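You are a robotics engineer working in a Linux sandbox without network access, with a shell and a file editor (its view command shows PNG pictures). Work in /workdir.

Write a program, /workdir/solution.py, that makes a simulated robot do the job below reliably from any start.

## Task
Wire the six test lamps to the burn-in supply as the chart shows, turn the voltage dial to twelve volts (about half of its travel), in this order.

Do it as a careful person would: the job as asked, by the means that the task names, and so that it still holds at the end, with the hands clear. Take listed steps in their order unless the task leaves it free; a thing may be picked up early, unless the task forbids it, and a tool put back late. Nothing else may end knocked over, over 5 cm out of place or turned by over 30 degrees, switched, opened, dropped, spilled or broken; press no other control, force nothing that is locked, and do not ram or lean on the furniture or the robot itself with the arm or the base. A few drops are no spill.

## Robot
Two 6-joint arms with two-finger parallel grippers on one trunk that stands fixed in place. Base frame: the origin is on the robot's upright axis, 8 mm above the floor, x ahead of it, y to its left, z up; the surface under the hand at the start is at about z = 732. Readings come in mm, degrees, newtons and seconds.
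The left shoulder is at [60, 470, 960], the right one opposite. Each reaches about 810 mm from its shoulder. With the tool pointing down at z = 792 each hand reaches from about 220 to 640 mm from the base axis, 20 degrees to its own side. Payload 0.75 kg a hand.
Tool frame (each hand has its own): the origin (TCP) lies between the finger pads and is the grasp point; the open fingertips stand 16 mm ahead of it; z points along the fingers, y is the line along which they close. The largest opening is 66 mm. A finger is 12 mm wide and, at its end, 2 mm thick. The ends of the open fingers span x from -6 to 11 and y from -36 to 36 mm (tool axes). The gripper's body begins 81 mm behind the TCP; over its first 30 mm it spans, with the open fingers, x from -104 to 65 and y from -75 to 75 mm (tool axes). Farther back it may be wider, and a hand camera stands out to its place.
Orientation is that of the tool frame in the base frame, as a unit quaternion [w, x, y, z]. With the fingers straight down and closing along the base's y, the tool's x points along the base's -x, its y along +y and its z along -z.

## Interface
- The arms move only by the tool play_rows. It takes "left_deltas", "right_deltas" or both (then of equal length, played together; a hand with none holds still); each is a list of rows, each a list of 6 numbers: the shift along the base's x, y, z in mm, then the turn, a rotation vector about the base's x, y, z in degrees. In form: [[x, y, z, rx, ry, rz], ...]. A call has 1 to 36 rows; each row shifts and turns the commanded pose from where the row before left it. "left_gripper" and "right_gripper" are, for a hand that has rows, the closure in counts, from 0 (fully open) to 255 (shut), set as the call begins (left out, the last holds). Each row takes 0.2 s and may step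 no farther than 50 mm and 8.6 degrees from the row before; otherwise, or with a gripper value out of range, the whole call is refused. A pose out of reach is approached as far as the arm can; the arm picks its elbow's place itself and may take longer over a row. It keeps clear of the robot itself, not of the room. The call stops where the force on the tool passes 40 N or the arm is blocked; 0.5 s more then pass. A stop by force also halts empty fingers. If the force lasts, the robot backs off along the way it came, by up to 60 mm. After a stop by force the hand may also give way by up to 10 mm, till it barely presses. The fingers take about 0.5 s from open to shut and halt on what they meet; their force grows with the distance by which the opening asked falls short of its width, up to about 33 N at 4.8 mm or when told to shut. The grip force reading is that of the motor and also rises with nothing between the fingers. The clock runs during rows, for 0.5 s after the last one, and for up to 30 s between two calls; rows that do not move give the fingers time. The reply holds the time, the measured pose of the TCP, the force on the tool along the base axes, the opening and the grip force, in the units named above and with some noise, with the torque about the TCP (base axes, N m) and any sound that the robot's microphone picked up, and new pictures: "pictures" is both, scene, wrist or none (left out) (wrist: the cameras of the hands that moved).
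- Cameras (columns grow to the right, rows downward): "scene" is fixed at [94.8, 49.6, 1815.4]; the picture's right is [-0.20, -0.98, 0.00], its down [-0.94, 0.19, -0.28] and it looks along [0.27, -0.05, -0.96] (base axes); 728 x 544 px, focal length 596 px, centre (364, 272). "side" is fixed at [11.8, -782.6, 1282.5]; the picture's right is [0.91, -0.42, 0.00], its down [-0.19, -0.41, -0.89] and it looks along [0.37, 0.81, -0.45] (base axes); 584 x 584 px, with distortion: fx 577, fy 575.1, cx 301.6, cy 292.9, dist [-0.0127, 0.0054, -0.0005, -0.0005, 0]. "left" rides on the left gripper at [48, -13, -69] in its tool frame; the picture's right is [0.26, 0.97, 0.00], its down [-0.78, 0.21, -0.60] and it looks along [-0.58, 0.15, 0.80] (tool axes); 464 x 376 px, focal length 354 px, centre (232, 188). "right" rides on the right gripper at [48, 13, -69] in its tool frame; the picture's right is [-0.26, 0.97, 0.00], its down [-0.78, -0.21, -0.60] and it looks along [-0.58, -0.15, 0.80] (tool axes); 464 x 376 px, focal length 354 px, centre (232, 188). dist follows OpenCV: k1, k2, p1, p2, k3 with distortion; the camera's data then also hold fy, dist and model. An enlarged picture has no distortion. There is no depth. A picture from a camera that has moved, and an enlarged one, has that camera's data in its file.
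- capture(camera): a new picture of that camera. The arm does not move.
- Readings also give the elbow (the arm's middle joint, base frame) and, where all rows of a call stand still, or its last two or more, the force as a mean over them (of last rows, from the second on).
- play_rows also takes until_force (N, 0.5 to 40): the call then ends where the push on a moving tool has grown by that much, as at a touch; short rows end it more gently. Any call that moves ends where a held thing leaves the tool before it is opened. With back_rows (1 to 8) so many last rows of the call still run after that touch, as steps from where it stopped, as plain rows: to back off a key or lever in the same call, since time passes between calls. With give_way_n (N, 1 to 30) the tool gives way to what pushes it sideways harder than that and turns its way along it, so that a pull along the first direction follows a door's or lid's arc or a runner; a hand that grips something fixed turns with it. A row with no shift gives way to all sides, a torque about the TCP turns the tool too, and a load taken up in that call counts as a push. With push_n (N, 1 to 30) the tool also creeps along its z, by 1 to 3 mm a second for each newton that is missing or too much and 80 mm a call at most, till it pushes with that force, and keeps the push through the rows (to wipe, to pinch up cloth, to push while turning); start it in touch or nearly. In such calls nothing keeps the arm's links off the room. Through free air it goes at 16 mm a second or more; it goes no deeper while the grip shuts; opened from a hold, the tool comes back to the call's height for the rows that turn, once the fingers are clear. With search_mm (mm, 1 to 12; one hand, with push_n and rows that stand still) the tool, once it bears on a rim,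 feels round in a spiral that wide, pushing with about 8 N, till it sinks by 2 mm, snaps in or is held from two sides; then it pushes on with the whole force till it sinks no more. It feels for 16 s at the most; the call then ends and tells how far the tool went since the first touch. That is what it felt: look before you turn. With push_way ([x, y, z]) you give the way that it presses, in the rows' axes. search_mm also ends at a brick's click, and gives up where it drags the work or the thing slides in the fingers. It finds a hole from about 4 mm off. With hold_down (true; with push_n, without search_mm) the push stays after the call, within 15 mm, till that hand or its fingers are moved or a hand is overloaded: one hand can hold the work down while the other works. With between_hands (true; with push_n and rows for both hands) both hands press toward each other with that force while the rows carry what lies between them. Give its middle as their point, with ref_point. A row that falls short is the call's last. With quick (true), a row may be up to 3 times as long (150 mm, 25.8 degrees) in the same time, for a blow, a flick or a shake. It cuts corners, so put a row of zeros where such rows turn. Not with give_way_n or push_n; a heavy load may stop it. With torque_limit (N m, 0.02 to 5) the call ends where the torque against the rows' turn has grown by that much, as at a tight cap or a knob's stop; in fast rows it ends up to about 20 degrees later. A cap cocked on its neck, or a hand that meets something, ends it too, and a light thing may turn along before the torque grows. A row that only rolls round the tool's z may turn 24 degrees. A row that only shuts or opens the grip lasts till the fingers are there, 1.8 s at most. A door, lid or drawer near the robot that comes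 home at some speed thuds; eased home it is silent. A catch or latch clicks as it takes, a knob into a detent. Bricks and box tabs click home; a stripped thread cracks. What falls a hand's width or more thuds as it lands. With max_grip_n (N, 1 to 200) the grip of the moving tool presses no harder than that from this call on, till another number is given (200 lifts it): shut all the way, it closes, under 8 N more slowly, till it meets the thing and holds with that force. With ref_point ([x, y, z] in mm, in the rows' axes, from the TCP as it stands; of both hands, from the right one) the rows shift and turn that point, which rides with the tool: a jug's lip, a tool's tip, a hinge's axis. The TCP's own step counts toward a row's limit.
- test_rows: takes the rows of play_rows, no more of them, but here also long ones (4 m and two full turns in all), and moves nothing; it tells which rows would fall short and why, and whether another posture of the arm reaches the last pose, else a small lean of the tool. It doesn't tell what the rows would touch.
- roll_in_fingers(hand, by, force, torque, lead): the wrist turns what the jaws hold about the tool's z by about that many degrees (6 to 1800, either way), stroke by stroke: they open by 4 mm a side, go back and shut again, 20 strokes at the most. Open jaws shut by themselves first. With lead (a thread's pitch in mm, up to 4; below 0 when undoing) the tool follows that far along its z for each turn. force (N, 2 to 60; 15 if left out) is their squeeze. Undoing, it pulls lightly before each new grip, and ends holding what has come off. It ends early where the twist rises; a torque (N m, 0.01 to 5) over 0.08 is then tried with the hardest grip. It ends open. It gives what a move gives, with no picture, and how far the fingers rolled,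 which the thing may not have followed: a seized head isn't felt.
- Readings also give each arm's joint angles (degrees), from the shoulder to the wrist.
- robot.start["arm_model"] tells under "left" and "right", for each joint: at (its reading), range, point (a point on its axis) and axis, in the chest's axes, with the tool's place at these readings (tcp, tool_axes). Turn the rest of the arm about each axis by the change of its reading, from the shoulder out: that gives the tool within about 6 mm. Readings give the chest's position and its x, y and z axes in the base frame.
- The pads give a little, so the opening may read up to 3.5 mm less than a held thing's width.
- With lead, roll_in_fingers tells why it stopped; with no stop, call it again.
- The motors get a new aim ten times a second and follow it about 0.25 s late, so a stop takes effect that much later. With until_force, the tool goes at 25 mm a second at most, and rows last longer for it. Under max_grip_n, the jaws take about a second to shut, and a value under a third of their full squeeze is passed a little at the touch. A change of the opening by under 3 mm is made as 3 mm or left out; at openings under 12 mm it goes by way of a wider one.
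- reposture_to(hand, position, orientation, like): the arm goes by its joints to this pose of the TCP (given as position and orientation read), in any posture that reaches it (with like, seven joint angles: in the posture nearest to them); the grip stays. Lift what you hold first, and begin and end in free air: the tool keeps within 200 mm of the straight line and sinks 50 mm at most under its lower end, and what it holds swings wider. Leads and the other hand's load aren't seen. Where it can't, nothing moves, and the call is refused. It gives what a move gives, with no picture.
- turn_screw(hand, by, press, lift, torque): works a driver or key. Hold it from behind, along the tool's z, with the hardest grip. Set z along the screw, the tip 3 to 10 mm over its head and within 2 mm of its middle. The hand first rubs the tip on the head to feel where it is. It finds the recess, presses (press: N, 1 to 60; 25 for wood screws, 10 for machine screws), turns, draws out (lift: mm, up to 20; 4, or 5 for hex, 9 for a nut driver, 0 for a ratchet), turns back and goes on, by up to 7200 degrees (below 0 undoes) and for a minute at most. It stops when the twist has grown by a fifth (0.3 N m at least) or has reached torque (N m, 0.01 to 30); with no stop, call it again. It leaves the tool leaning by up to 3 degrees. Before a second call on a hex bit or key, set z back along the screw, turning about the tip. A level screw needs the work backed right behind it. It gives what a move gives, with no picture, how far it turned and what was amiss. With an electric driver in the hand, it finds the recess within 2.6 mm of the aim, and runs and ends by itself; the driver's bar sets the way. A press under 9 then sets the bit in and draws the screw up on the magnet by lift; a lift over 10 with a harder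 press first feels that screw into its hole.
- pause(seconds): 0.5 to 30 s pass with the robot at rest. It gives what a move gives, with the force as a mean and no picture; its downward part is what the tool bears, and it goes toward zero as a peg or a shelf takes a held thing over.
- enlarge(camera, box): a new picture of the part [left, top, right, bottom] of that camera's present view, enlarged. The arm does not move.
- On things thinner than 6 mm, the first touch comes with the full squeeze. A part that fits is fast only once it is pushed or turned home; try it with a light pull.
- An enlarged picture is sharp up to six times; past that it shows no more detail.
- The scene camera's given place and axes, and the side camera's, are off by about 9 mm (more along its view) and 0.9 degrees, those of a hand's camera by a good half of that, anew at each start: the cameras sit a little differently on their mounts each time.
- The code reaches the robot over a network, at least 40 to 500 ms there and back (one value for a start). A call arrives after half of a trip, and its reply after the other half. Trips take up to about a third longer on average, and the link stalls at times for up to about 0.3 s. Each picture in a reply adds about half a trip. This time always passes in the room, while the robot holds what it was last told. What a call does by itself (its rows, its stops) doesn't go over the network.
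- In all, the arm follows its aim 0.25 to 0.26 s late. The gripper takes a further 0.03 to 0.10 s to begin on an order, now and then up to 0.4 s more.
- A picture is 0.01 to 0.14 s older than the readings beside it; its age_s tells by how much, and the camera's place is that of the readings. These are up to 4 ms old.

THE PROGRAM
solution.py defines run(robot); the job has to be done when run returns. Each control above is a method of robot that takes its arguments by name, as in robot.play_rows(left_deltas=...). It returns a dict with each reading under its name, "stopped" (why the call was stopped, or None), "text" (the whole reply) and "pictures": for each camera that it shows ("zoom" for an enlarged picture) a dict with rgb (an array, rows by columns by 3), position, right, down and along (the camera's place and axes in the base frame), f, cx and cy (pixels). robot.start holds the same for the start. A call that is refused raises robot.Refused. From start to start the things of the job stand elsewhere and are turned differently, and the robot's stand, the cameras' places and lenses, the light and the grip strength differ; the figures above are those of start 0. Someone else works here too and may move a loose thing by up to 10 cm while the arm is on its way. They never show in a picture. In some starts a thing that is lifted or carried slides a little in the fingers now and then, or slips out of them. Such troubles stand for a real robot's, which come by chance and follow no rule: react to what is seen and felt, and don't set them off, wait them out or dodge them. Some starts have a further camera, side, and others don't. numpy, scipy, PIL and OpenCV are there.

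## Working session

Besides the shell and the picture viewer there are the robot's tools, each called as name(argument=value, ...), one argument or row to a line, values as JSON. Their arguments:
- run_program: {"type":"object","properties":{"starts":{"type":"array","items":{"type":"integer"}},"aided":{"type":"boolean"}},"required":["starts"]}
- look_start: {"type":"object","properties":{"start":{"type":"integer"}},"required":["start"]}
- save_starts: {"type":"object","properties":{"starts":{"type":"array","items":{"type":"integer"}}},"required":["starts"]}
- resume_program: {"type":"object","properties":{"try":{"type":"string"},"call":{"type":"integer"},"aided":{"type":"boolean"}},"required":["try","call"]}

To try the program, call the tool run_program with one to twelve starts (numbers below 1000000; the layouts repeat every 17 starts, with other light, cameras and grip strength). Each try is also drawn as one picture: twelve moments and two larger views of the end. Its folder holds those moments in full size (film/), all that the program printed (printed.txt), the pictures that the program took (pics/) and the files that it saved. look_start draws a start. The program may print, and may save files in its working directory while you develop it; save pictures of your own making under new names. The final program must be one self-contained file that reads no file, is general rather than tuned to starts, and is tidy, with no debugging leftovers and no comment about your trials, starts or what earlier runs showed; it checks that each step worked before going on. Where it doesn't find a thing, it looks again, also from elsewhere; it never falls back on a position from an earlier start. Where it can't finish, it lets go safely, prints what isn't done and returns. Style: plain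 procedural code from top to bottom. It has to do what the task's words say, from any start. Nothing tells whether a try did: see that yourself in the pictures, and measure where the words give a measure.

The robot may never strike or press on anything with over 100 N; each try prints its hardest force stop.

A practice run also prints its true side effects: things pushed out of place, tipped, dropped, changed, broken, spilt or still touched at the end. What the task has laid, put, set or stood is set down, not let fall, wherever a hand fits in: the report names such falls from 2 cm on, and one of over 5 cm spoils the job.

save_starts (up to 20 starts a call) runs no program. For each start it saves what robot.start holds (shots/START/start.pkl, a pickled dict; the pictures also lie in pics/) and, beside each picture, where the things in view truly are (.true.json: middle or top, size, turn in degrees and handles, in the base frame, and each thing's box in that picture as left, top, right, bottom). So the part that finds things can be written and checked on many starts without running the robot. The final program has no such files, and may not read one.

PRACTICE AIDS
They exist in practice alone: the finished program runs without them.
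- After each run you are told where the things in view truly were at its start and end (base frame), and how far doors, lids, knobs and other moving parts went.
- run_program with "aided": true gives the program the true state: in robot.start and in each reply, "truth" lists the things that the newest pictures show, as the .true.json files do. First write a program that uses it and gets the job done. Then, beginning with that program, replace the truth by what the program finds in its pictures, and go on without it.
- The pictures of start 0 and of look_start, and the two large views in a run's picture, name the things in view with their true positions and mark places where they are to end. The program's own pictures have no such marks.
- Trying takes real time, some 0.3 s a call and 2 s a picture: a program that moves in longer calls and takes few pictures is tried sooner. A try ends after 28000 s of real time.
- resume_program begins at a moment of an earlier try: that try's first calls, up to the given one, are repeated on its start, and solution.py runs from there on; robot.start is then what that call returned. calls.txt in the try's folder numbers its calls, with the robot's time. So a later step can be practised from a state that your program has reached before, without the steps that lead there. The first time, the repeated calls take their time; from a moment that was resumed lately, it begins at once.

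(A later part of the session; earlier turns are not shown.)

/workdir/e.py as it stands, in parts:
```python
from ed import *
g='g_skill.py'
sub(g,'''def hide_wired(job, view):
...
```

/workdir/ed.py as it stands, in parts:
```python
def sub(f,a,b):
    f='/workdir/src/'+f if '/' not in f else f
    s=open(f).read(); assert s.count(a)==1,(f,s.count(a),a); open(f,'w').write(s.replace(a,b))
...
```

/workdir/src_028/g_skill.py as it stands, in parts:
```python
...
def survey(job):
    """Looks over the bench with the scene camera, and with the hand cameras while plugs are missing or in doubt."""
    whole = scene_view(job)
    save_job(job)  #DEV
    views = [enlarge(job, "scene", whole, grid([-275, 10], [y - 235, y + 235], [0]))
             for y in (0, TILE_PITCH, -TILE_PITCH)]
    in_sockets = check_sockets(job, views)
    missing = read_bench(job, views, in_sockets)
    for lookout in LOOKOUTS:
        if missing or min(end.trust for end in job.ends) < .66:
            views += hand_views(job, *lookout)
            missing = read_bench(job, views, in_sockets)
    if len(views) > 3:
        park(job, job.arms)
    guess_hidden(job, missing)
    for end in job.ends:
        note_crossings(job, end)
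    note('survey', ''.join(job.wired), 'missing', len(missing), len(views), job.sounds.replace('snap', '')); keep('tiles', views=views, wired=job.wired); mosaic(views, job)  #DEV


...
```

```bash
cd /workdir && cat src/a_base.py src/b_arm.py
```

```text
"""Wires the six test lamps to the burn-in supply, then sets its dial to twelve volts.

Lengths are in mm and poses are 4x4 matrices. Places are in the bench frame unless said
otherwise: its origin lies on the bench under the middle of the supply's front face, x points
into that face, y to the left and z up. A plug's own frame has its origin in the middle of its
body and x along its pin.
"""
from collections import Counter
from types import SimpleNamespace

import cv2
import numpy as np
from numpy.linalg import inv, norm
from scipy.optimize import least_squares, linear_sum_assignment
from scipy.sparse import diags
from scipy.sparse.csgraph import dijkstra
from scipy.spatial.transform import Rotation
import sys; sys.path.insert(0, '/workdir'); from hooks import *  #DEV

X, Y, Z = np.eye(3)

COLOURS = ("red", "yellow", "green", "blue", "white", "black")
HOLDERS, OUTPUTS = "ABCDEF", "123456"

# The rig: the supply and the lamp holders are screwed down in one row.
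SOCKET_Y = {"A": 390., "B": 295., "C": 200., "D": -200., "E": -295., "F": -390.,
            "1": 105., "2": 63., "3": 21., "4": -21., "5": -63., "6": -105.}
SOCKET_Z, SOCKET_RADIUS = 45., 3.3
FACE_FOOT, BAND_FOOT, BAND_TOP, BOX_TOP = 5.1, 58.1, 85.45, 87.
FACES = [(0., 138.4)] + [(SOCKET_Y[name], 31.4) for name in HOLDERS]
BENCH_FRONT, BENCH_SIDE, WALL, USUAL_HEIGHT = -245., 645., 675., 738.

# A plug, measured from the middle of its body.
PLUG_HALF = np.array([14., 6.5, 6.5])
PIN_END = 24.
# A lead that lies stretched out, from the middle of one plug to the middle of the other.
LEAD_LENGTH = 495.
# A pin that has got this far past the front of a box is in the bore of its socket.
BORE_DEPTH = 4.

# The tool's frame is taken between the ends of the fingers; this is their place from the TCP.
FINGERTIPS = np.array([3.5, 0., 16.5])
STILL = [0.] * 6


# ---------------------------------------------------------------- geometry

def unit(vectors):
    return vectors / np.maximum(norm(vectors, axis=-1, keepdims=True), 1e-9)


def grid(*axes):
    """Every combination of the axes' values, one to a row."""
    return np.stack(np.meshgrid(*axes, indexing="ij"), -1).reshape(-1, len(axes)).astype(float)


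def spin(axis, angle):
    """Rotation matrices about the coordinate axis with this index."""
    i, j = (axis + 1) % 3, (axis + 2) % 3
    matrix = np.zeros(np.shape(angle) + (3, 3))
    matrix[..., axis, axis] = 1
    matrix[..., i, i] = matrix[..., j, j] = np.cos(angle)
    matrix[..., j, i], matrix[..., i, j] = np.sin(angle), -np.sin(angle)
    return matrix


def turn(vector):
    return Rotation.from_rotvec(vector).as_matrix()


def turn_between(first, second):
    """The rotation vector that takes the first pose's axes to the second's."""
    return Rotation.from_matrix(second[..., :3, :3] @ first[..., :3, :3].swapaxes(-1, -2)).as_rotvec()


def frame(position=(0, 0, 0), rotation=np.eye(3)):
    pose = np.zeros(np.broadcast_shapes(np.shape(position)[:-1], np.shape(rotation)[:-2]) + (4, 4))
    pose[..., :3, :3], pose[..., :3, 3], pose[..., 3, 3] = rotation, position, 1
    return pose


def place(pose):
    return pose[..., :3, 3]


def shifted(pose, shift):
    return frame(shift) @ pose


def transform(pose, points):
    return np.asarray(points, float) @ pose[..., :3, :3].swapaxes(-1, -2) + pose[..., None, :3, 3]


def difference(first, second):
    """Shift and rotation vector from the first pose to the second."""
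    return np.concatenate([place(second) - place(first), turn_between(first, second)], -1)


def heading(pose):
    return np.arctan2(pose[..., 1, 0], pose[..., 0, 0])


def attitude(yaw, tilt, roll=0.):
    """Tool axes: fingers down, tilted forward, rolled sideways, then turned (degrees)."""
    return spin(2, np.radians(yaw)) @ spin(0, np.radians(roll)) @ spin(1, np.radians(180 - tilt))


# ---------------------------------------------------------------- pictures

def reported_pose(picture):
    axes = np.transpose([picture["right"], picture["down"], picture["along"]])
    return frame(picture["position"], Rotation.from_matrix(axes).as_matrix())


def make_view(picture, pose):
    """A picture with its camera's pose; `clear` marks the pixels that the robot does not cover."""
    rgb = np.ascontiguousarray(picture["rgb"], np.uint8)
    return SimpleNamespace(rgb=rgb, pose=pose, focal=picture["f"], clear=np.ones(rgb.shape[:2], np.float32),
                           centre=np.array([picture["cx"], picture["cy"]]) - .5)


def reposed(view, pose):
    return SimpleNamespace(**{**vars(view), "pose": pose})


def project(view, points):
    local = (np.asarray(points, float) - place(view.pose)) @ view.pose[:3, :3]
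    return local[..., :2] / np.maximum(local[..., 2:], 1.) * view.focal + view.centre


def sample(image, pixels):
    """The image's values at these pixels; zero outside it."""
    count = pixels.size // 2
    table = np.zeros((count // 1024 + 1, 1024, 2), np.float32)
    table.reshape(-1, 2)[:count] = pixels.reshape(-1, 2)
    values = cv2.remap(image, table, None, cv2.INTER_LINEAR, borderMode=cv2.BORDER_CONSTANT)
    return values.reshape((-1,) + image.shape[2:])[:count].reshape(pixels.shape[:-1] + image.shape[2:])


def hide(view, points):
    """Marks what a convex thing with these corners covers."""
    cv2.fillConvexPoly(view.clear, cv2.convexHull(project(view, points).astype(np.int32)), 0)


def blurred(image, sigma):
    return cv2.GaussianBlur(image.astype(np.float32), (0, 0), sigma)


def ramp(values, zero, one):
    return np.clip((values - zero) / (one - zero), 0, 1)


def enlarge(job, camera, view, points):
    """An enlarged view of these points, from a camera that has not moved since it took the view."""
    pixels, size = project(view, points), np.array(view.rgb.shape[1::-1])
    low = np.clip(pixels.min(0), 0, size - 40)
    high = np.clip(pixels.max(0), low + 40, size)
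    reply = job.robot.enlarge(camera=camera, box=[int(edge) for edge in (*low, *high)])
    return make_view(reply["pictures"]["zoom"], view.pose)


# ---------------------------------------------------------------- arms

# How far each joint's aim has to lead it before friction lets it go.
DEAD_BAND = np.radians([.15, 1.05, .33, .1, .15, .15])
# Give of each joint under load, in radians for a N mm.
GIVE = np.radians(1e-3) / np.array([2.4, 7.7, 6.1, 3., 4.2, 2.])
# Spread of an arm's unknowns: joint offsets, sag of four joints, shift and turn of its camera.
ERROR_SPREAD = np.array([.02] * 3 + [.06] * 3 + [.03] * 4 + [6.] * 3 + [.01] * 3)


def read_pose(reply, name):
    w, x, y, z = reply[name + "_orientation"]
    return frame(reply[name + "_position"], Rotation.from_quat([x, y, z, w]).as_matrix())


def make_arm(start, name, side):
    model = start["arm_model"][name]
    chain = np.array([model["point"][1], model["point"][3], model["point"][5], model["tcp"]])
    tool = read_pose(start, name) @ frame(FINGERTIPS)
    arm = SimpleNamespace(name=name, side=side, shoulder=chain[0] + start["chest position"],
                          links=norm(np.diff(chain, axis=0), axis=1), lead=np.zeros(6),
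                          error=np.zeros(len(ERROR_SPREAD)), sightings=[], finger_fit=None,
                          mount=inv(tool) @ reported_pose(start["pictures"][name]))
    read_arm(arm, start)
    return arm


def read_arm(arm, reply):
    arm.joints = inverse_kinematics(arm, read_pose(reply, arm.name))
    arm.width = reply[arm.name + "_width"]
    arm.force = np.array(reply.get(arm.name + "_mean force", reply[arm.name + "_wrist_force"]))


def kinematics(arm, joints):
    """The TCP's pose in the base frame."""
    waist, shoulder, elbow, roll, pitch, twist = np.moveaxis(joints, -1, 0)
    upper = spin(2, waist) @ spin(1, shoulder)
    fore = upper @ spin(1, elbow)
    hand = fore @ spin(2, roll) @ spin(1, pitch) @ spin(2, twist)
    reach = sum(length * link[..., 2] for length, link in zip(arm.links, (upper, fore, hand)))
    return frame(arm.shoulder + reach, hand)


def inverse_kinematics(arm, pose):
    """The joints for a pose in the base frame; the elbow is straight if it is out of reach."""
    upper, fore, hand = arm.links
    x, y, z = np.moveaxis(place(pose) - hand * pose[..., :3, 2] - arm.shoulder, -1, 0)
    waist = np.arctan2(y, x)
    elbow = np.arccos(np.clip((x * x + y * y + z * z - upper ** 2 - fore ** 2) / (2 * upper * fore), -1, 1))
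    shoulder = np.arctan2(np.hypot(x, y), z) - np.arctan2(fore * np.sin(elbow), upper + fore * np.cos(elbow))
    wrist = spin(1, -shoulder - elbow) @ spin(2, -waist) @ pose[..., :3, :3]
    return np.stack([waist, shoulder, elbow, np.arctan2(wrist[..., 1, 2], wrist[..., 0, 2]),
                     np.arccos(np.clip(wrist[..., 2, 2], -1, 1)),
                     np.arctan2(wrist[..., 2, 1], -wrist[..., 2, 0])], -1)


def joint_errors(arm, joints):
    """How far the joints truly stand from their readings: an offset, and sag under the arm's weight."""
    nudged = joints[..., None, :] + np.eye(6) * 1e-4
    lever = (kinematics(arm, nudged)[..., 2, 3] - kinematics(arm, joints)[..., None, 2, 3]) / 1e-4
    return arm.error[:6] + np.r_[0, arm.error[6:10], 0] * lever / 500


def bench_pose(job):
    return frame(job.bench[:3], spin(2, job.bench[3]))


def tool_pose(job, arm, joints=None):
    """Where the tool truly is at these readings, or at the present ones."""
    joints = arm.joints if joints is None else joints
    return inv(bench_pose(job)) @ kinematics(arm, joints + joint_errors(arm, joints)) @ frame(FINGERTIPS)


def joints_for(job, arm, pose):
    """The readings at which the tool truly has this pose."""
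    true = inverse_kinematics(arm, bench_pose(job) @ pose @ frame(-FINGERTIPS))
    return true - joint_errors(arm, true - joint_errors(arm, true))


def comfort(joints):
    """Degrees left before a joint's end, a straight elbow or a straight wrist."""
    low, high = [-160, -80, 20, -160, 14, -168], [160, 78, 160, 160, 120, 168]
    return np.minimum(np.degrees(joints) - low, high - np.degrees(joints)).min(-1)


def camera_mount(arm):
    return frame(place(arm.mount) + arm.error[10:13], turn(arm.error[13:]) @ arm.mount[:3, :3])


def closure(opening):
    """The gripper's counts for an opening."""
    return int(np.clip(round(255 * (1 - opening / 66)), 0, 255))


def route(arm, start, end, step):
    """Joints along a straight line of the tool, with the wrist turning evenly.

    The wrist swings wide round the shoulder, as the elbow of a folded arm would stick out behind.
    """
    first, last = kinematics(arm, start), kinematics(arm, end)
    count = int(max(norm(place(last) - place(first)) / step, norm(turn_between(first, last)) / .11,
                    np.abs(end - start).max() / .16)) + 1
    poses = kinematics(arm, np.linspace(start, end, count + 1))
    poses[:, :3, 3] = np.linspace(place(first), place(last), count + 1)
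    outward = (place(poses) - arm.links[2] * poses[:, :3, 2] - arm.shoulder) * [1, 1, 0]
    radii = norm(outward, axis=1, keepdims=True)
    least = np.linspace(*np.minimum(radii[[0, -1]], 300) ** 4, count + 1) ** .25
    poses = shifted(poses, unit(outward) * np.maximum(least - radii, 0))
    return list(inverse_kinematics(arm, poses[1:]))


def rows_between(arm, first, second, least=1):
    row = difference(kinematics(arm, first), kinematics(arm, second))
    row[3:] = np.degrees(row[3:])
    parts = max(least, int(max(norm(row[:3]) / 48, norm(row[3:]) / 8.3)) + 1)
    return [(row / parts).tolist()] * parts


def rows_along(arm, path):
    """Rows that take the joints along the path, each joint led by its dead band; and the last lead."""
    rows, joints, lead = [], arm.joints, arm.lead
    for following in path:
        aim = joints + lead
        change = following - joints
        turning = (np.abs(change) > 4e-4) & (np.sign(change) * lead < DEAD_BAND - .002)
        joints, lead = following, np.where(turning, np.sign(change) * DEAD_BAND, lead)
        rows += rows_between(arm, aim, joints + lead)
    return rows, lead


def remaining_lead(arm, path, lead):
    """The lead after a path: a joint that has followed its aim has stopped near the edge of its dead band."""
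    lag = path[-1] + lead - arm.joints
    moved = np.maximum(np.abs(arm.joints - path[0]), np.ptp(path, axis=0) - .03)
    slid = ramp(moved, .001, .003) * ramp(moved, -.03, .015)
    return np.clip(lag + slid * (lead - lag), -DEAD_BAND - .001, DEAD_BAND + .001)


def send(job, rows, **options):
    """Plays rows, given by the arms' names, and takes the readings; tells why it stopped, if it did."""
    job.reply = job.robot.play_rows(**{name + "_deltas": deltas for name, deltas in rows.items()}, **options)
    job.sounds += job.reply.get("heard") or ""
    for arm in job.arms:
        read_arm(arm, job.reply)
    return job.reply["stopped"]


def play(job, paths, **options):
    """Plays joint paths, given as (arm, path) pairs, together; tells why it stopped, if it did."""
    plans = [(arm, [arm.joints, *path], *rows_along(arm, path)) for arm, path in paths]
    count = max(len(rows) for _, _, rows, _ in plans) + 2
    for first in range(0, count, 36):
        part = {arm.name: (rows + [STILL] * count)[first:min(first + 36, count)] for arm, _, rows, _ in plans}
        stopped = send(job, part, **options)
        if stopped:
            break
    for arm, path, _, lead in plans:
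        arm.lead = np.zeros(6) if stopped else remaining_lead(arm, path, lead)
    return stopped


def nudge(job, arm, *changes):
    """Shifts the joints' aim by each change in turn, whether or not they follow; tells why it stopped, if it did."""
    aims = np.cumsum([arm.joints + arm.lead, *changes], 0)
    rows = [row for first, second in zip(aims, aims[1:]) for row in rows_between(arm, first, second)]
    stopped = send(job, {arm.name: rows + [STILL]})
    arm.lead = np.zeros(6) if stopped else aims[-1] - arm.joints
    return stopped


def set_opening(job, arm, opening):
    return send(job, {arm.name: [STILL] * 4}, **{arm.name + "_gripper": closure(opening)})


def path_through(job, arm, poses, step=40.):
    path = [arm.joints]
    for pose in poses:
        path += route(arm, path[-1], joints_for(job, arm, pose), step)
    return path[1:]


def move(job, arm, *poses, step=40., opening=None, **options):
    """Takes the tool through these poses."""
    if opening is not None:
        options[arm.name + "_gripper"] = closure(opening)
    return play(job, [(arm, path_through(job, arm, poses, step))], **options)


def jacobian(job, arm, offset):
    """How a frame that rides with the tool shifts and turns with each joint."""
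    nudged = tool_pose(job, arm, arm.joints + np.eye(6) * 1e-4)
    return difference(tool_pose(job, arm) @ offset, nudged @ offset).T / 1e-4


def joint_steps(slopes, wishes, shoulder=True):
    """Joint changes for small shifts and turns, shifts first; without the stiff shoulder they are finer."""
    weights = np.array([1, 1, 1, 25, 25, 25])
    return (wishes * weights) @ np.linalg.pinv(weights[:, None] * slopes * [1, shoulder, 1, 1, 1, 1]).T


def settle(job, arm, target, offset=np.eye(4), tolerance=.6, tries=3):
    """Corrects what friction has left, for a frame that rides with the tool; the shoulder rests if it can."""
    for _ in range(tries):
        miss = difference(tool_pose(job, arm) @ offset, target)
        slopes = jacobian(job, arm, offset)
        change = joint_steps(slopes, miss, abs(joint_steps(slopes, miss)[1]) > .01)
        if norm(miss[:3]) < tolerance or np.abs(change).max() > .3 or play(job, [(arm, [arm.joints + change])]):
            return
```

```bash
cd /workdir && python - <<'E'
from ed import *
sub('g_skill.py',"if missing or min(end.trust for end in job.ends) < .66:","if missing or any(end.trust < .66 for end in job.ends):")
E
python build.py final && cat src/g_skill.py
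```

```text
# ---------------------------------------------------------------- looking over the bench

PLAN_X, PLAN_Y, PLAN_Z = np.arange(BENCH_FRONT, 0), np.arange(-BENCH_SIDE, BENCH_SIDE), 4.
TILE_PITCH = 410.
# Where the left hand looks for missing plugs: x, y, z, yaw and tilt.
LOOKOUTS = ((-120, 380, 260, 75, -25), (-100, 240, 280, 80, -20), (-210, 300, 190, 0, -10),
            (-210, 140, 190, -20, -10), (-120, 240, 290, -105, -5))


def hide_plugs(view, names):
    """Marks what the plugs in these sockets cover."""
    for name in names:
        hide(view, transform(socket_pose(name, -10), grid([-26, 14], [-9, 9], [-9, 9])))
    return view


def loose_end(colour, plug, match, eye):
    """A plug as seen from some place. `inset` is how far from it its cable is taken instead."""
    return SimpleNamespace(colour=colour, plug=plug, match=match, eye=eye, inset=0)


def assign(job, end, name):
    """Gives a loose end its socket, and the side (1 left, -1 right) toward which it leads out."""
    end.socket, end.side = name, 1 if name == max(job.chart[end.colour], key=SOCKET_Y.get) else -1
    return end


def check_sockets(job, tiles):
    """Strikes off the wired sockets whose plug is not home; gives the plugs that sit loose in their sockets."""
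    loose = []
    for colour in COLOURS:
        for name in job.chart[colour]:
            view, home = tiles[round(SOCKET_Y[name] / TILE_PITCH)], socket_pose(name, -10)
            plug, match = fit_plug([plug_look(view, colour)], home, [5, 1.5, 0, 0, 0, 0], rounds=4)
            if shown_share(view, home) > .99 and (match[0] < .28 or plug[0, 3] < home[0, 3] - 5.5):
                if name in job.wired: note('UNSEATED', name, match, plug[0, 3])  #DEV
                job.wired.pop(name, None)
            if match[0] > .42 and name not in job.wired:
                note('LOOSE IN', name, match, plug[0, 3])  #DEV
                loose.append(loose_end(colour, plug, match[0] + .3, place(view.pose)))
    return loose


def likely_ends(job, colour, found):
    """Picks a lead's loose plugs from those found.

    A find is trusted less by the dark gap along the bench's edge, and where a close look has shown no plug.
    """
    for end in found:
        end.trust = end.match - .2 * ramp(end.plug[0, 3] - BENCH_FRONT - 15 * (colour == "black"), 5, -5)
        end.trust -= .12 * sum(norm(place(end.plug) - point) < 25 for point in job.phantoms[colour])
    names = [name for name in sorted(job.chart[colour], key=SOCKET_Y.get) if name not in job.wired]
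    ends = []
    for end in sorted(found, key=lambda end: -end.trust):
        apart = all(40 < norm(place(end.plug) - place(other.plug)) < LEAD_LENGTH + 35 for other in ends)
        if end.trust > .58 and apart and len(ends) < len(names):
            ends.append(end)
            if end.trust < .72: note('weak', colour, end.trust, pp(end.plug)[:4])  #DEV
    if len(ends) == 1 < len(names) and (job.cover[colour] > .5).sum(0) @ (ends[0].plug[1, 3] - PLAN_Y) > 0:
        names = names[1:]
    return [assign(job, end, name) for end, name in zip(sorted(ends, key=lambda end: end.plug[1, 3]), names)]


def trace(job, colour, start, finish=None):
    """The course of a lead from one place to another, or as far as it can be followed."""
    own = job.cover[colour][::2, ::2]
    costs = 26 - 25 * np.maximum(own, .7 * np.max(list(job.cover.values()), 0)[::2, ::2])
    costs[:, [0, -1]] = 1e6
    width, costs = costs.shape[1], costs.ravel()
    steps = {1: 1, width - 1: 1.41, width: 1, width + 1: 1.41}
    graph = diags([length * (costs[step:] + costs[:-step]) for step, length in steps.items()], list(steps))
    cells = grid(PLAN_X[::2], PLAN_Y[::2], [PLAN_Z])
    first = norm(cells - start, axis=1).argmin()
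    effort, before = dijkstra(graph.tocsr(), directed=False, indices=first, return_predecessors=True)
    followed = effort * (effort < 3 * LEAD_LENGTH) * (own.ravel() > .8)
    way = [followed.argmax() if finish is None else norm(cells - finish, axis=1).argmin()]
    while way[-1] != first:
        way.append(before[way[-1]])
    return cells[way[::-1]]


def note_crossings(job, end):
    """Notes how much each other lead weighs on this plug's lead, and which ones lie close by the plug.

    A lead on top shows where this one is interrupted. It counts the more the nearer it is to the plug.
    """
    end.course = trace(job, end.colour, place(end.plug), tail_of(job, end))
    course = np.vstack([end.course, (end.course[1:] + end.course[:-1]) / 2])
    hidden = ramp(covered(job, course, [end.colour]), .6, .2)
    within = norm(course - place(end.plug), axis=1) < np.c_[[90, 140, 200, np.inf]]
    end.burdens = {colour: ramp(within @ (hidden * ramp(covered(job, course, [colour]), .5, .9)), 1.8, 3).sum()
                   for colour in COLOURS if colour != end.colour}
    around = transform(end.plug, grid(range(-45, 13, 2), range(-14, 15, 2), [0]))
    end.neighbours = {colour for colour, burden in end.burdens.items()
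                      if covered(job, around, [colour]).mean() > .04 or burden > 2.5 and end.socket in HOLDERS}


def without_fringes(plans):
    """Plans of the leads by colour, rid of the fringes where a warm colour and the mat blend into another colour."""
    cores = {colour: cv2.morphologyEx(plan, cv2.MORPH_OPEN, np.ones((3, 3))) for colour, plan in plans.items()}
    fringes = cv2.dilate(cores["red"] + cores["yellow"] + cores["white"], np.ones((5, 5)))
    return {colour: ramp(np.maximum(cores[colour], plan - fringes), .15, .6) for colour, plan in plans.items()}


def read_bench(job, views, in_sockets):
    """Notes where the loose plugs lie and what the leads cover; gives the sockets whose plug was not found."""
    points = grid(PLAN_X, PLAN_Y, [PLAN_Z]).reshape(len(PLAN_X), -1, 3)
    pixels = [project(hide_plugs(view, job.wired), points) for view in views]
    first_clear = np.argmax([sample(view.clear, at) > .99 for view, at in zip(views, pixels)], 0)
    job.ends = []
    for colour in COLOURS:
        images = [likeness(view, colour) * (on_mat(view) if colour in ("black", "white") else 1) for view in views]
        job.cover[colour] = np.choose(first_clear, [sample(image * view.clear, at)
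                                                    for view, image, at in zip(views, images, pixels)])
        found = [loose_end(colour, plug, match, place(view.pose))
                 for view, image in zip(views, images) for match, plug in spot_plugs(view, image)]
        job.ends += likely_ends(job, colour, found + [end for end in in_sockets if end.colour == colour])
    job.cover = without_fringes(job.cover)
    return set(SOCKET_Y) - set(job.wired) - {end.socket for end in job.ends}


def guess_hidden(job, missing):
    """Takes a plug that does not show to lie where its cable is last seen, going from the lead's other end."""
    for colour in COLOURS:
        names = missing & set(job.chart[colour])
        if len(names) == 1:
            end = assign(job, loose_end(colour, None, 0, place(job.scene_pose)), names.pop())
            course = trace(job, colour, tail_of(job, end))[::-1]
            if len(course) > 30:
                end.plug = shifted(pose_along(course, 7), (PLUG_HALF[2] - PLAN_Z) * Z)
                job.ends.append(end)
                note('traced', colour, end.socket, len(course), pp(end.plug)[:4])  #DEV


def survey(job):
    """Looks over the bench with the scene camera, and with the hand cameras while plugs are missing or in doubt."""
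    whole = scene_view(job)
    save_job(job)  #DEV
    views = [enlarge(job, "scene", whole, grid([-275, 10], [y - 235, y + 235], [0]))
             for y in (0, TILE_PITCH, -TILE_PITCH)]
    in_sockets = check_sockets(job, views)
    missing = read_bench(job, views, in_sockets)
    for lookout in LOOKOUTS:
        if missing or any(end.trust < .66 for end in job.ends):
            views += hand_views(job, *lookout)
            missing = read_bench(job, views, in_sockets)
    if len(views) > 3:
        park(job, job.arms)
    guess_hidden(job, missing)
    for end in job.ends:
        note_crossings(job, end)
    note('survey', ''.join(job.wired), 'missing', len(missing), len(views), job.sounds.replace('snap', '')); keep('tiles', views=views, wired=job.wired); mosaic(views, job)  #DEV


# ---------------------------------------------------------------- handling plugs

def refine_calibration(job, arm, views, pivot):
    """Learns from the rig in these views of a hand camera, and corrects their pose."""
    fit = track_rig([hide_plugs(view, job.wired) for view in views], pivot)
    note('  rig', arm.name, fit.agreeing, fit.found, fit.pivot - pivot, np.sqrt(np.diag(fit.covariance))[:3])  #DEV
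    if is_sound(fit):
        arm.sightings.append(sighting(fit, arm.joints, (.4, .002)))
        calibrate(job)
        for view in views:
            view.pose = tool_pose(job, arm) @ camera_mount(arm)


def holds_plug(arm):
    return 10.5 < arm.width < 13.2


def retreat(job, arm):
    """Lets go and lifts the hand away."""
    nudge(job, arm, -arm.lead)
    set_opening(job, arm, max(PICK_OPENING, arm.width + 6))
    pose = tool_pose(job, arm) @ frame(-25 * Z)
    move(job, arm, pose, raised(pose), step=20)


def let_go(job, arm):
    """Lowers whatever the hand holds up to the bench, and leaves it there."""
    if 1.5 < arm.width < 17 and tool_pose(job, arm)[2, 3] > 22:
        pose = raised(tool_pose(job, arm))
        move(job, arm, pose, shifted(pose, (9 - pose[2, 3]) * Z), step=12)
    retreat(job, arm)


def upright(plug):
    """The plug's pose without its roll, which the fingers will undo, without a slight pitch, and not in the bench."""
    pitch, sunk = np.arcsin(-plug[2, 0]), max(PLUG_HALF[2] - plug[2, 3], 0)
    return frame(place(plug) + .8 * sunk * Z, spin(2, heading(plug)) @ spin(1, pitch * (abs(pitch) > .09)))


def look_from_side(job, arm, end):
    """Looks at a loose plug from the side and corrects its pose; gives the look, or None if it is not there."""
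    yaw = np.degrees(heading(end.plug))
    bearing = min((-40, 0, 40), key=lambda way: abs(np.cos(np.radians(way - yaw))) + abs(way + 5 * arm.side) / 300)
    lookout = plan_look(job, arm, place(end.plug), bearing, 50, 165)
    if lookout is None or move(job, arm, raised(shifted(lookout, 50 * Z)), lookout, opening=66):
        return None
    view = hand_view(job, arm)
    refine_calibration(job, arm, [view], place(end.plug))
    look = plug_look(view, end.colour)
    sight = end.eye - place(end.plug)
    fits = []
    for rise in (0, 6, 16, 27, 38):
        guess = shifted(end.plug, sight * rise / sight[2])
        plug, match = fit_plug([look], guess, [3, 1.5, 4, .2, .25, .1] if rise else [5, 5, 0, 0, 0, .12])
        strayed = norm(np.cross(place(plug) - place(guess), unit(sight)))
        fits.append((match[0] - .015 * max(strayed - 3, 0) - .07 * (rise > 0), plug))
    score, plug = max(fits, key=lambda fit: fit[0])
    note('  side', np.array([fit[0] for fit in fits]) * 100, pp(inv(end.plug) @ plug)); draw('side', view, plug, end.plug)  #DEV
    keep('side', view=view, end=end)  #DEV
    if score < .3:
        job.phantoms[end.colour].append(place(end.plug))
        return None
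    end.plug = upright(plug)
    return look


def grasp_pose(plan):
    return plan.end.plug @ frame(rotation=spin(0, np.radians(plan.roll))) @ plan.grip


def hover(job, plan):
    """Brings the open fingers over what they are to take; tells whether they got there."""
    above = grasp_pose(plan) @ frame(-HOVER * Z)
    return not move(job, plan.arm, raised(tool_pose(job, plan.arm)), raised(above), above, opening=PICK_OPENING + 6)


def look_from_above(job, plan, look):
    """Hovers over the plug and corrects its pose from there and from the side look; tells whether both show it."""
    arm, end = plan.arm, plan.end
    if not hover(job, plan):
        return False
    looks = [look, plug_look(hand_view(job, arm), end.colour)]
    keep('pick', looks=[v for v, _ in looks], plug=end.plug, colour=end.colour)  #DEV
    sight, fits = unit(place(end.plug) - place(look[0].pose)), []
    for farther in (0, 8, -8, 16, -16):
        fits.append(fit_plug(looks, shifted(end.plug, farther * sight), [3, 3, 3, .15, .12, .1]))
        if fits[-1][1].min() > .55:
            break
    plug, match = max(fits, key=lambda fit: fit[1].sum() + .1 * (fit is fits[0]))
    back_to_front = fit_plug(looks, plug @ frame(rotation=spin(2, np.pi)), [3, 1, 1, .05, .05, .05], rounds=5)
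    if back_to_front[1].sum() > match.sum() + .03:
        note('  FLIPPED', match, back_to_front[1])  #DEV
        plug, match = back_to_front
    note('  both', match * 100, pp(inv(end.plug) @ plug), plug[2, 3], len(fits)); draw('pre', looks[1][0], plug, end.plug)  #DEV
    end.plug = upright(plug)
    return match.min() > .25


def has_moved(first, second, distance):
    return np.abs(difference(first, second) * [1, 1, 1, 30, 30, 30]).max() > distance


def approach(job, plan):
    """Brings a hand over the plug, planning anew if it lies otherwise than expected; gives the plan, or None."""
    end, planned = plan.end, plan.end.plug
    if end.inset:
        return plan if hover(job, plan) else None
    look = look_from_side(job, plan.arm, end)
    for _ in range(3 if look else 0):
        if has_moved(planned, end.plug, 4):
            watcher, planned = plan.arm, end.plug
            plan = plan_for(job, end) if plan.spot is None else plan_laying(job, end, plan.spot[None], np.zeros(1))
            note('  replan', plan.cost, plan.arm.name, 'tilt', tilt_of(plan.grip), place(plan.grip), 'roll', plan.roll, None if plan.spot is None else pp(plan.spot)[:4])  #DEV
            if not np.isfinite(plan.cost):
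                break
            if plan.arm is not watcher:
                park(job, [watcher])
        expected = end.plug
        if not look_from_above(job, plan, look):
            break
        if not has_moved(expected, end.plug, 9):
            return plan
    return None


def pick(job, plan):
    """Grips the plug under the hand and lifts it; gives its pose in the tool's frame, or None."""
    arm, plug, target = plan.arm, plan.end.plug, grasp_pose(plan)
    lowest = transform(target, grid([-5.1, 5.1], [-PICK_OPENING / 2 - 1, PICK_OPENING / 2 + 1], [0]))[:, 2].min()
    target = shifted(target, max(0, min(plug[2, 3] - PLUG_HALF[2], 1) - lowest) * Z)
    if move(job, arm, target @ frame(-17 * Z), opening=PICK_OPENING) or move(job, arm, target @ frame(-6 * Z), step=6):
        return None
    move(job, arm, target)
    settle(job, arm, target, tolerance=1.3, tries=1)
    settle(job, arm, target, tolerance=3, tries=2)
    note('  at', difference(target, tool_pose(job, arm)) * D6, arm.width)  #DEV
    if set_opening(job, arm, 0):
        move(job, arm, shifted(tool_pose(job, arm), 1.5 * Z))
        set_opening(job, arm, 0)
    tool = tool_pose(job, arm)
    held = inv(tool) @ plug
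    pin = transform(plug, [PIN_END * X])[0]
    overhung = plug[2, 3] > 35 or any(abs(SOCKET_Y[name] - plug[1, 3]) < 35 for name in job.wired)
    way = [shifted(tool, 3 * Z - (pin[0] + 48) * X)] if overhung and pin[0] > -45 else [tool]
    backing = 45 if plan.end.neighbours and plug[0, 0] > -.3 else 14 * ramp(plug[0, 0], .2, .6)
    way.append(shifted(way[0], 22 * Z - backing * plug[:3, 0] * [1, 1, 0]))
    note('  width', arm.width)  #DEV
    least = 10.5 if plan.spot is None else 1.5
    if not least < arm.width < 17 or move(job, arm, *way, raised(way[1]), step=20) or arm.width < least:
        return None
    if arm.width > 13.2:
        note('  stray', arm.width)  #DEV
        move(job, arm, way[1], shifted(way[0], 4 * Z), step=12)
        return None
    pitch, roll = np.arctan2(-held[2, 0], held[0, 0]), np.pi * (held[1, 1] < 0)
    return frame(place(held) * [1, 0, 1], spin(1, pitch) @ spin(0, roll))


# The way of a hoisted plug: how far before its spot, how high, and what share of its turn upward it has made.
HOIST_ARC = ((400, 200, .7), (580, 555, 1), (560, 515, 1), (430, 475, .85), (305, 400, .6), (185, 295, .35),
             (95, 195, .15))


def hoist(job, arm, held, spot):
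    """Lifts the held lead clear of the others, lets it hang still, and trails it down the lane to this spot.

    The pin is turned upward early, so that a lead which lies across this one slides off it.
    """
    pitches, swings, shorts = grid(range(50, 91, 10), range(-140, 141, 20), range(0, 121, 30)).T[..., None]
    behind, heights, shares = np.transpose(HOIST_ARC)
    behind[0] = min(behind[0], 120 - (inv(spot) @ tool_pose(job, arm))[0, 3])
    axes = spin(2, np.radians(swings * shares)) @ spin(1, -np.radians(pitches * shares))
    poses = spot @ frame((shorts * shares ** 8 - behind)[..., None] * X + heights[:, None] * Z, axes) @ inv(held)
    poses[:, :3, 0, 3] = poses[:, :3, 0, 3].clip(-165, -50)
    jumps = np.abs(np.diff(joints_for(job, arm, poses) - arm.joints, axis=1, prepend=0)).max(2)
    costs = (strain(job, arm, poses) + jumps ** 2 + .02 * (np.abs(swings) + shorts + 2 * (90 - pitches))).sum(1)
    up, down = np.split(poses[costs.argmin()], [2])
    if np.isfinite(costs.min()) and not move(job, arm, *up, step=22):
        job.robot.pause(seconds=2.5)
        move(job, arm, *down, step=22)
    note('  hoist', pitches[costs.argmin()], swings[costs.argmin()], shorts[costs.argmin()], costs.min(), arm.width, place(spot @ frame(-LEAD_LENGTH * X)))  #DEV


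def lay_down(job, arm, held, spot):
    """Sets the held plug on the bench and lets go."""
    target = spot @ inv(held)
    if not move(job, arm, raised(tool_pose(job, arm)), raised(target), shifted(target, 20 * Z), step=25):
        move(job, arm, shifted(target, Z), step=6)
    let_go(job, arm)


def put_back(job, arm, end, held):
    """Lays a plug that could not be wired on a free spot, to be taken afresh."""
    spots, costs = free_spots(job, end)
    costs += strain(job, arm, spots @ inv(held)) + .1 * np.abs(spots[:, 1, 3] - tool_pose(job, arm)[1, 3])
    if arm.width > 1.5 and np.isfinite(costs.min()):
        lay_down(job, arm, held, spots[costs.argmin()])
    else:
        let_go(job, arm)


def measure_held(job, arm, helper, colour, name, held):
    """The held plug's pose in the tool's frame as the socket sees it, or None.

    The hand's own camera tells how far to the side of the socket the fingers are; the helper's
    camera tells the plug's height, depth and pitch.
    """
    socket = np.array([0, SOCKET_Y[name], SOCKET_Z])
    tool, held = tool_pose(job, arm), frame(place(held) * [1, 0, 1], held[:3, :3])
    own = hide_plugs(hand_view(job, arm), job.wired)
    hide(own, transform(tool @ held, grid([-24, 16], [-7, 7], [-7, 7.5])))
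    own_fit = fit_camera([own], rig_edges(place(own.pose)), socket, (1.5, .006), (4, 3, 2, 1.5, 1))
    sight = unit(socket - place(own.pose))
    miss = own_fit.pivot - socket
    seen_tool = shifted(tool, (miss[1] - miss[0] * sight[1] / sight[0]) * Y)

    wide = hand_view(job, helper)
    close = hide_fingers(helper, enlarge(job, helper.name, wide, socket + grid([-78, 6], [-12, 12], [-18, 20])))
    for view in (wide, close):
        hide_plugs(view, [nearer for nearer in job.wired if helper.side * (SOCKET_Y[nearer] - socket[1]) > 0])
        for side in (-1, 1):
            hide(view, transform(seen_tool, finger_points(side, arm.width) * [1.15, 1, 1] + Z))
    plug_view = reposed(close, None)
    plug_view.clear = close.clear.copy()
    for view in (wide, close):
        hide_plugs(view, job.wired)
        hide(view, transform(tool, grid([-45, 63], [-78, 78], [-70, -160])))
        hide(view, transform(tool @ held, grid([-24, 25], [-7, 7], [-7, 7])))
    fit = fit_camera([wide, close], rig_edges(place(wide.pose)), socket, (3, .012), (5, 3, 2, 1.5, 1))
    plug_view.pose = fit.pose
    look, fits = (plug_view, tone(close, colour)), []
    for slide, pitch in grid([0, 9, -9, 18], [0, -.3, .3]):
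        fits.append(fit_plug([look], seen_tool @ held @ frame(slide * X, spin(1, pitch)), [3, 0, 2.5, 0, .12, 0]))
        if fits[-1][1][0] > .72:
            break
    plug, match = max(fits, key=lambda fit: fit[1][0] + .15 * (fit is fits[0]))
    keep('held', own=own, wide=wide, close=plug_view, tool=tool, seen=seen_tool, held=held, colour=colour, name=name, plug=plug)  #DEV
    note('  own', own_fit.agreeing, own_fit.found, miss, 'obs', fit.agreeing, fit.found, fit.pivot - socket, 'plug', match * 100, pp(inv(tool @ held) @ plug))  #DEV
    draw('obs', plug_view, plug, tool @ held); draw('own', reposed(own, own_fit.pose), plug)  #DEV
    return inv(tool) @ plug if is_sound(fit) and match[0] > .2 else None


def stir(slopes, radius, ways):
    """Changes of the aim that take the pin once round a circle, and leave the joints bearing their old ways."""
    angles = np.arange(9) * np.pi / 4
    circle = np.zeros((11, 6))
    circle[1:-1, 1], circle[1:-1, 2] = radius * np.sin(angles), radius * np.cos(angles)
    steps = joint_steps(slopes, np.diff(circle, axis=0), shoulder=False)
    leads = np.vstack([ways, np.where(np.abs(steps) > 1e-6, np.sign(steps), ways), ways]) * DEAD_BAND
    return np.vstack([steps, STILL]) + np.diff(leads, axis=0)


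# The pushes (N) and radii (mm) with which a pin that does not enter is stirred, one after the other.
STIRS = ((7, .7), (9, 1.2), (10, 2.), (10, 3.), (15, 1.), (21, 1.))


def push_home(job, arm, pin, mouth):
    """Brings the pin to the socket's mouth and pushes it in straight; tells whether it snapped home.

    The arm gives under load, so each joint's aim is led by its share of the push, and what the pin
    strays sideways is taken back. The push stays light till the pin has found the bore.
    """
    for gap in (19, 13, 8, 4, 1):
        if move(job, arm, shifted(mouth, -gap * X) @ inv(pin)):
            return False
    slopes = jacobian(job, arm, pin)
    forward = joint_steps(slopes, np.eye(6)[0])
    stirs, aim, snaps = list(STIRS), mouth, job.sounds.count("snap")
    advance, push, limit, stopped = 2.5, 0., 6., None
    for _ in range(30):
        now = tool_pose(job, arm) @ pin
        note('    pin', difference(mouth, now) * D6, arm.force.round(), float(push), job.reply.get('heard') or '')  #DEV
        if job.sounds.count("snap") > snaps or not holds_plug(arm) or now[0, 3] > 15:
            break
        if now[0, 3] > BORE_DEPTH and aim is mouth:
            aim, limit, stirs = frame((place(now) + place(mouth)) / 2, mouth[:3, :3]), 40., []
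        radius = 0
        if advance < .6 and push > limit - 1:
            if not stirs:
                break
            limit, radius = stirs.pop(0)
            radius = min(radius, 1.2) if now[0, 3] > 2.7 else radius
            note('    stir', radius)  #DEV
        more = min(7 if stopped else 1.8 * (2.5 - advance), limit - push)
        step = np.linalg.solve(slopes, np.r_[advance, .7 * difference(now, aim)[1:]]) + GIVE * slopes[0] * more
        if stopped:
            stopped = nudge(job, arm, step + np.sign(forward) * DEAD_BAND + 1.5 * forward + GIVE * slopes[0] * push)
        elif radius:
            stopped = nudge(job, arm, step, *stir(slopes, radius, np.sign(forward)), STILL)
        else:
            stopped = nudge(job, arm, step / 2, step / 2, STILL)
        advance = np.clip((tool_pose(job, arm) @ pin)[0, 3] - now[0, 3], -1, 2.5)
        push += more
    return job.sounds.count("snap") > snaps


def draw_back(job, arm, pin, mouth):
    """Pulls the pin straight back from a socket that it has not gone home in."""
    nudge(job, arm, -arm.lead / 2, -arm.lead / 2)
    slopes = jacobian(job, arm, pin)
    forward = joint_steps(slopes, np.eye(6)[0])
    step = -np.sign(forward) * DEAD_BAND - 4 * forward
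    for _ in range(6):
        if (tool_pose(job, arm) @ pin)[0, 3] > 1:
            nudge(job, arm, step)
            step = -2 * forward - 7 * GIVE * slopes[0] + step * (not arm.lead.any())
    arm.lead = arm.lead.clip(-DEAD_BAND, DEAD_BAND)
    move(job, arm, shifted(mouth, -STANDOFF * X) @ inv(pin), step=12)


def way_to(job, arm, waiting):
    """Poses that take a held plug before its socket. From far out it turns first, so the slack falls to the front."""
    y = tool_pose(job, arm)[1, 3]
    turned = frame((-85, .95 * y, 85), spin(2, .25 * np.sign(y)) @ waiting[:3, :3])
    far_out = abs(y) > abs(waiting[1, 3]) + 60 and np.isfinite(strain(job, arm, turned[None])[0])
    return [turned] * bool(far_out) + [raised(waiting), waiting]


def insert(job, arm, end, held):
    """Takes the held plug to its socket and seats it, with the other hand's camera watching."""
    name = end.socket
    helper = next(other for other in job.arms if other is not arm)
    for attempt in range(4):
        cost, roll = insertion_costs(job, arm, name, inv(held))
        waiting = shifted(socket_pose(name, STANDOFF, roll) @ inv(held), 3.5 * arm.side * Y)
        hand = transform(np.array([waiting, shifted(waiting, 36 * X)]), hand_points(PICK_OPENING)).reshape(-1, 3)
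        lookout = plan_look(job, helper, place(socket_pose(name, 0)), 62 * arm.side, 24, 180, hand)
        note('  insert', cost, roll, np.degrees(joints_for(job, arm, waiting)[2]), None if lookout is None else place(lookout))  #DEV
        way = [waiting] if attempt else way_to(job, arm, waiting)
        if lookout is None or move(job, arm, *way, step=25) or not holds_plug(arm):
            break
        if move(job, helper, lookout, opening=66):
            break
        measured = measure_held(job, arm, helper, end.colour, name, held)
        if measured is None:
            break
        held, pin = measured, measured @ frame(PIN_END * X)
        seated = socket_pose(name, -10, roll) @ inv(held)
        if clearance(job, seated, 13) < 1 or comfort(joints_for(job, arm, seated)) < -5:
            note('  no room', clearance(job, seated, 13), comfort(joints_for(job, arm, seated)))  #DEV
            break
        mouth = socket_pose(name, 0, roll) @ frame(PIN_END * X)
        if push_home(job, arm, pin, mouth):
            retreat(job, arm)
            job.wired[name] = end.colour
            return True
        draw_back(job, arm, pin, mouth)
    note('  gave up', arm.width)  #DEV
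    park(job, [helper])
    put_back(job, arm, end, held)
    return False


def move_plug(job, plan):
    """Wires a loose plug or lays it in a better place; tells whether that took the job a step further."""
    end, drawing = plan.end, stage(job, plan.end) == DRAW
    note('PLAN', end.colour, end.socket, plan.arm.name, pp(end.plug)[:4], 'tilt', tilt_of(plan.grip), place(plan.grip), 'roll', plan.roll, None if plan.spot is None else pp(plan.spot)[:4], *['draw'] * drawing, *['cable'] * (end.inset > 0), *['rev'] * int(plan.grip[1, 1] < 0))  #DEV
    plan = approach(job, plan)
    held = plan and pick(job, plan)
    if held is None:
        note('FAILED', 'pick' if plan else 'look')  #DEV
        if plan:
            let_go(job, plan.arm)
        job.misses[end.colour] += 1
        return False
    job.misses[end.colour] = 0
    if plan.spot is None:
        return insert(job, plan.arm, end, held)
    if drawing and plan.end is end:
        hoist(job, plan.arm, held, upright(plan.spot))
    lay_down(job, plan.arm, held, plan.spot)
    job.draws[end.colour] += drawing
    return drawing


def wire_lamps(job):
    """Surveys the bench and moves one plug at a time, till all are in their sockets."""
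    while sum(job.setbacks.values()) < 30:
        survey(job)
        if len(job.wired) == len(SOCKET_Y):
            return True
        plan = plan_next(job)
        if plan is None:
            job.setbacks["no plan"] += 4
        elif not move_plug(job, plan):
            job.setbacks[plan.end.socket] += 1
    return False
```

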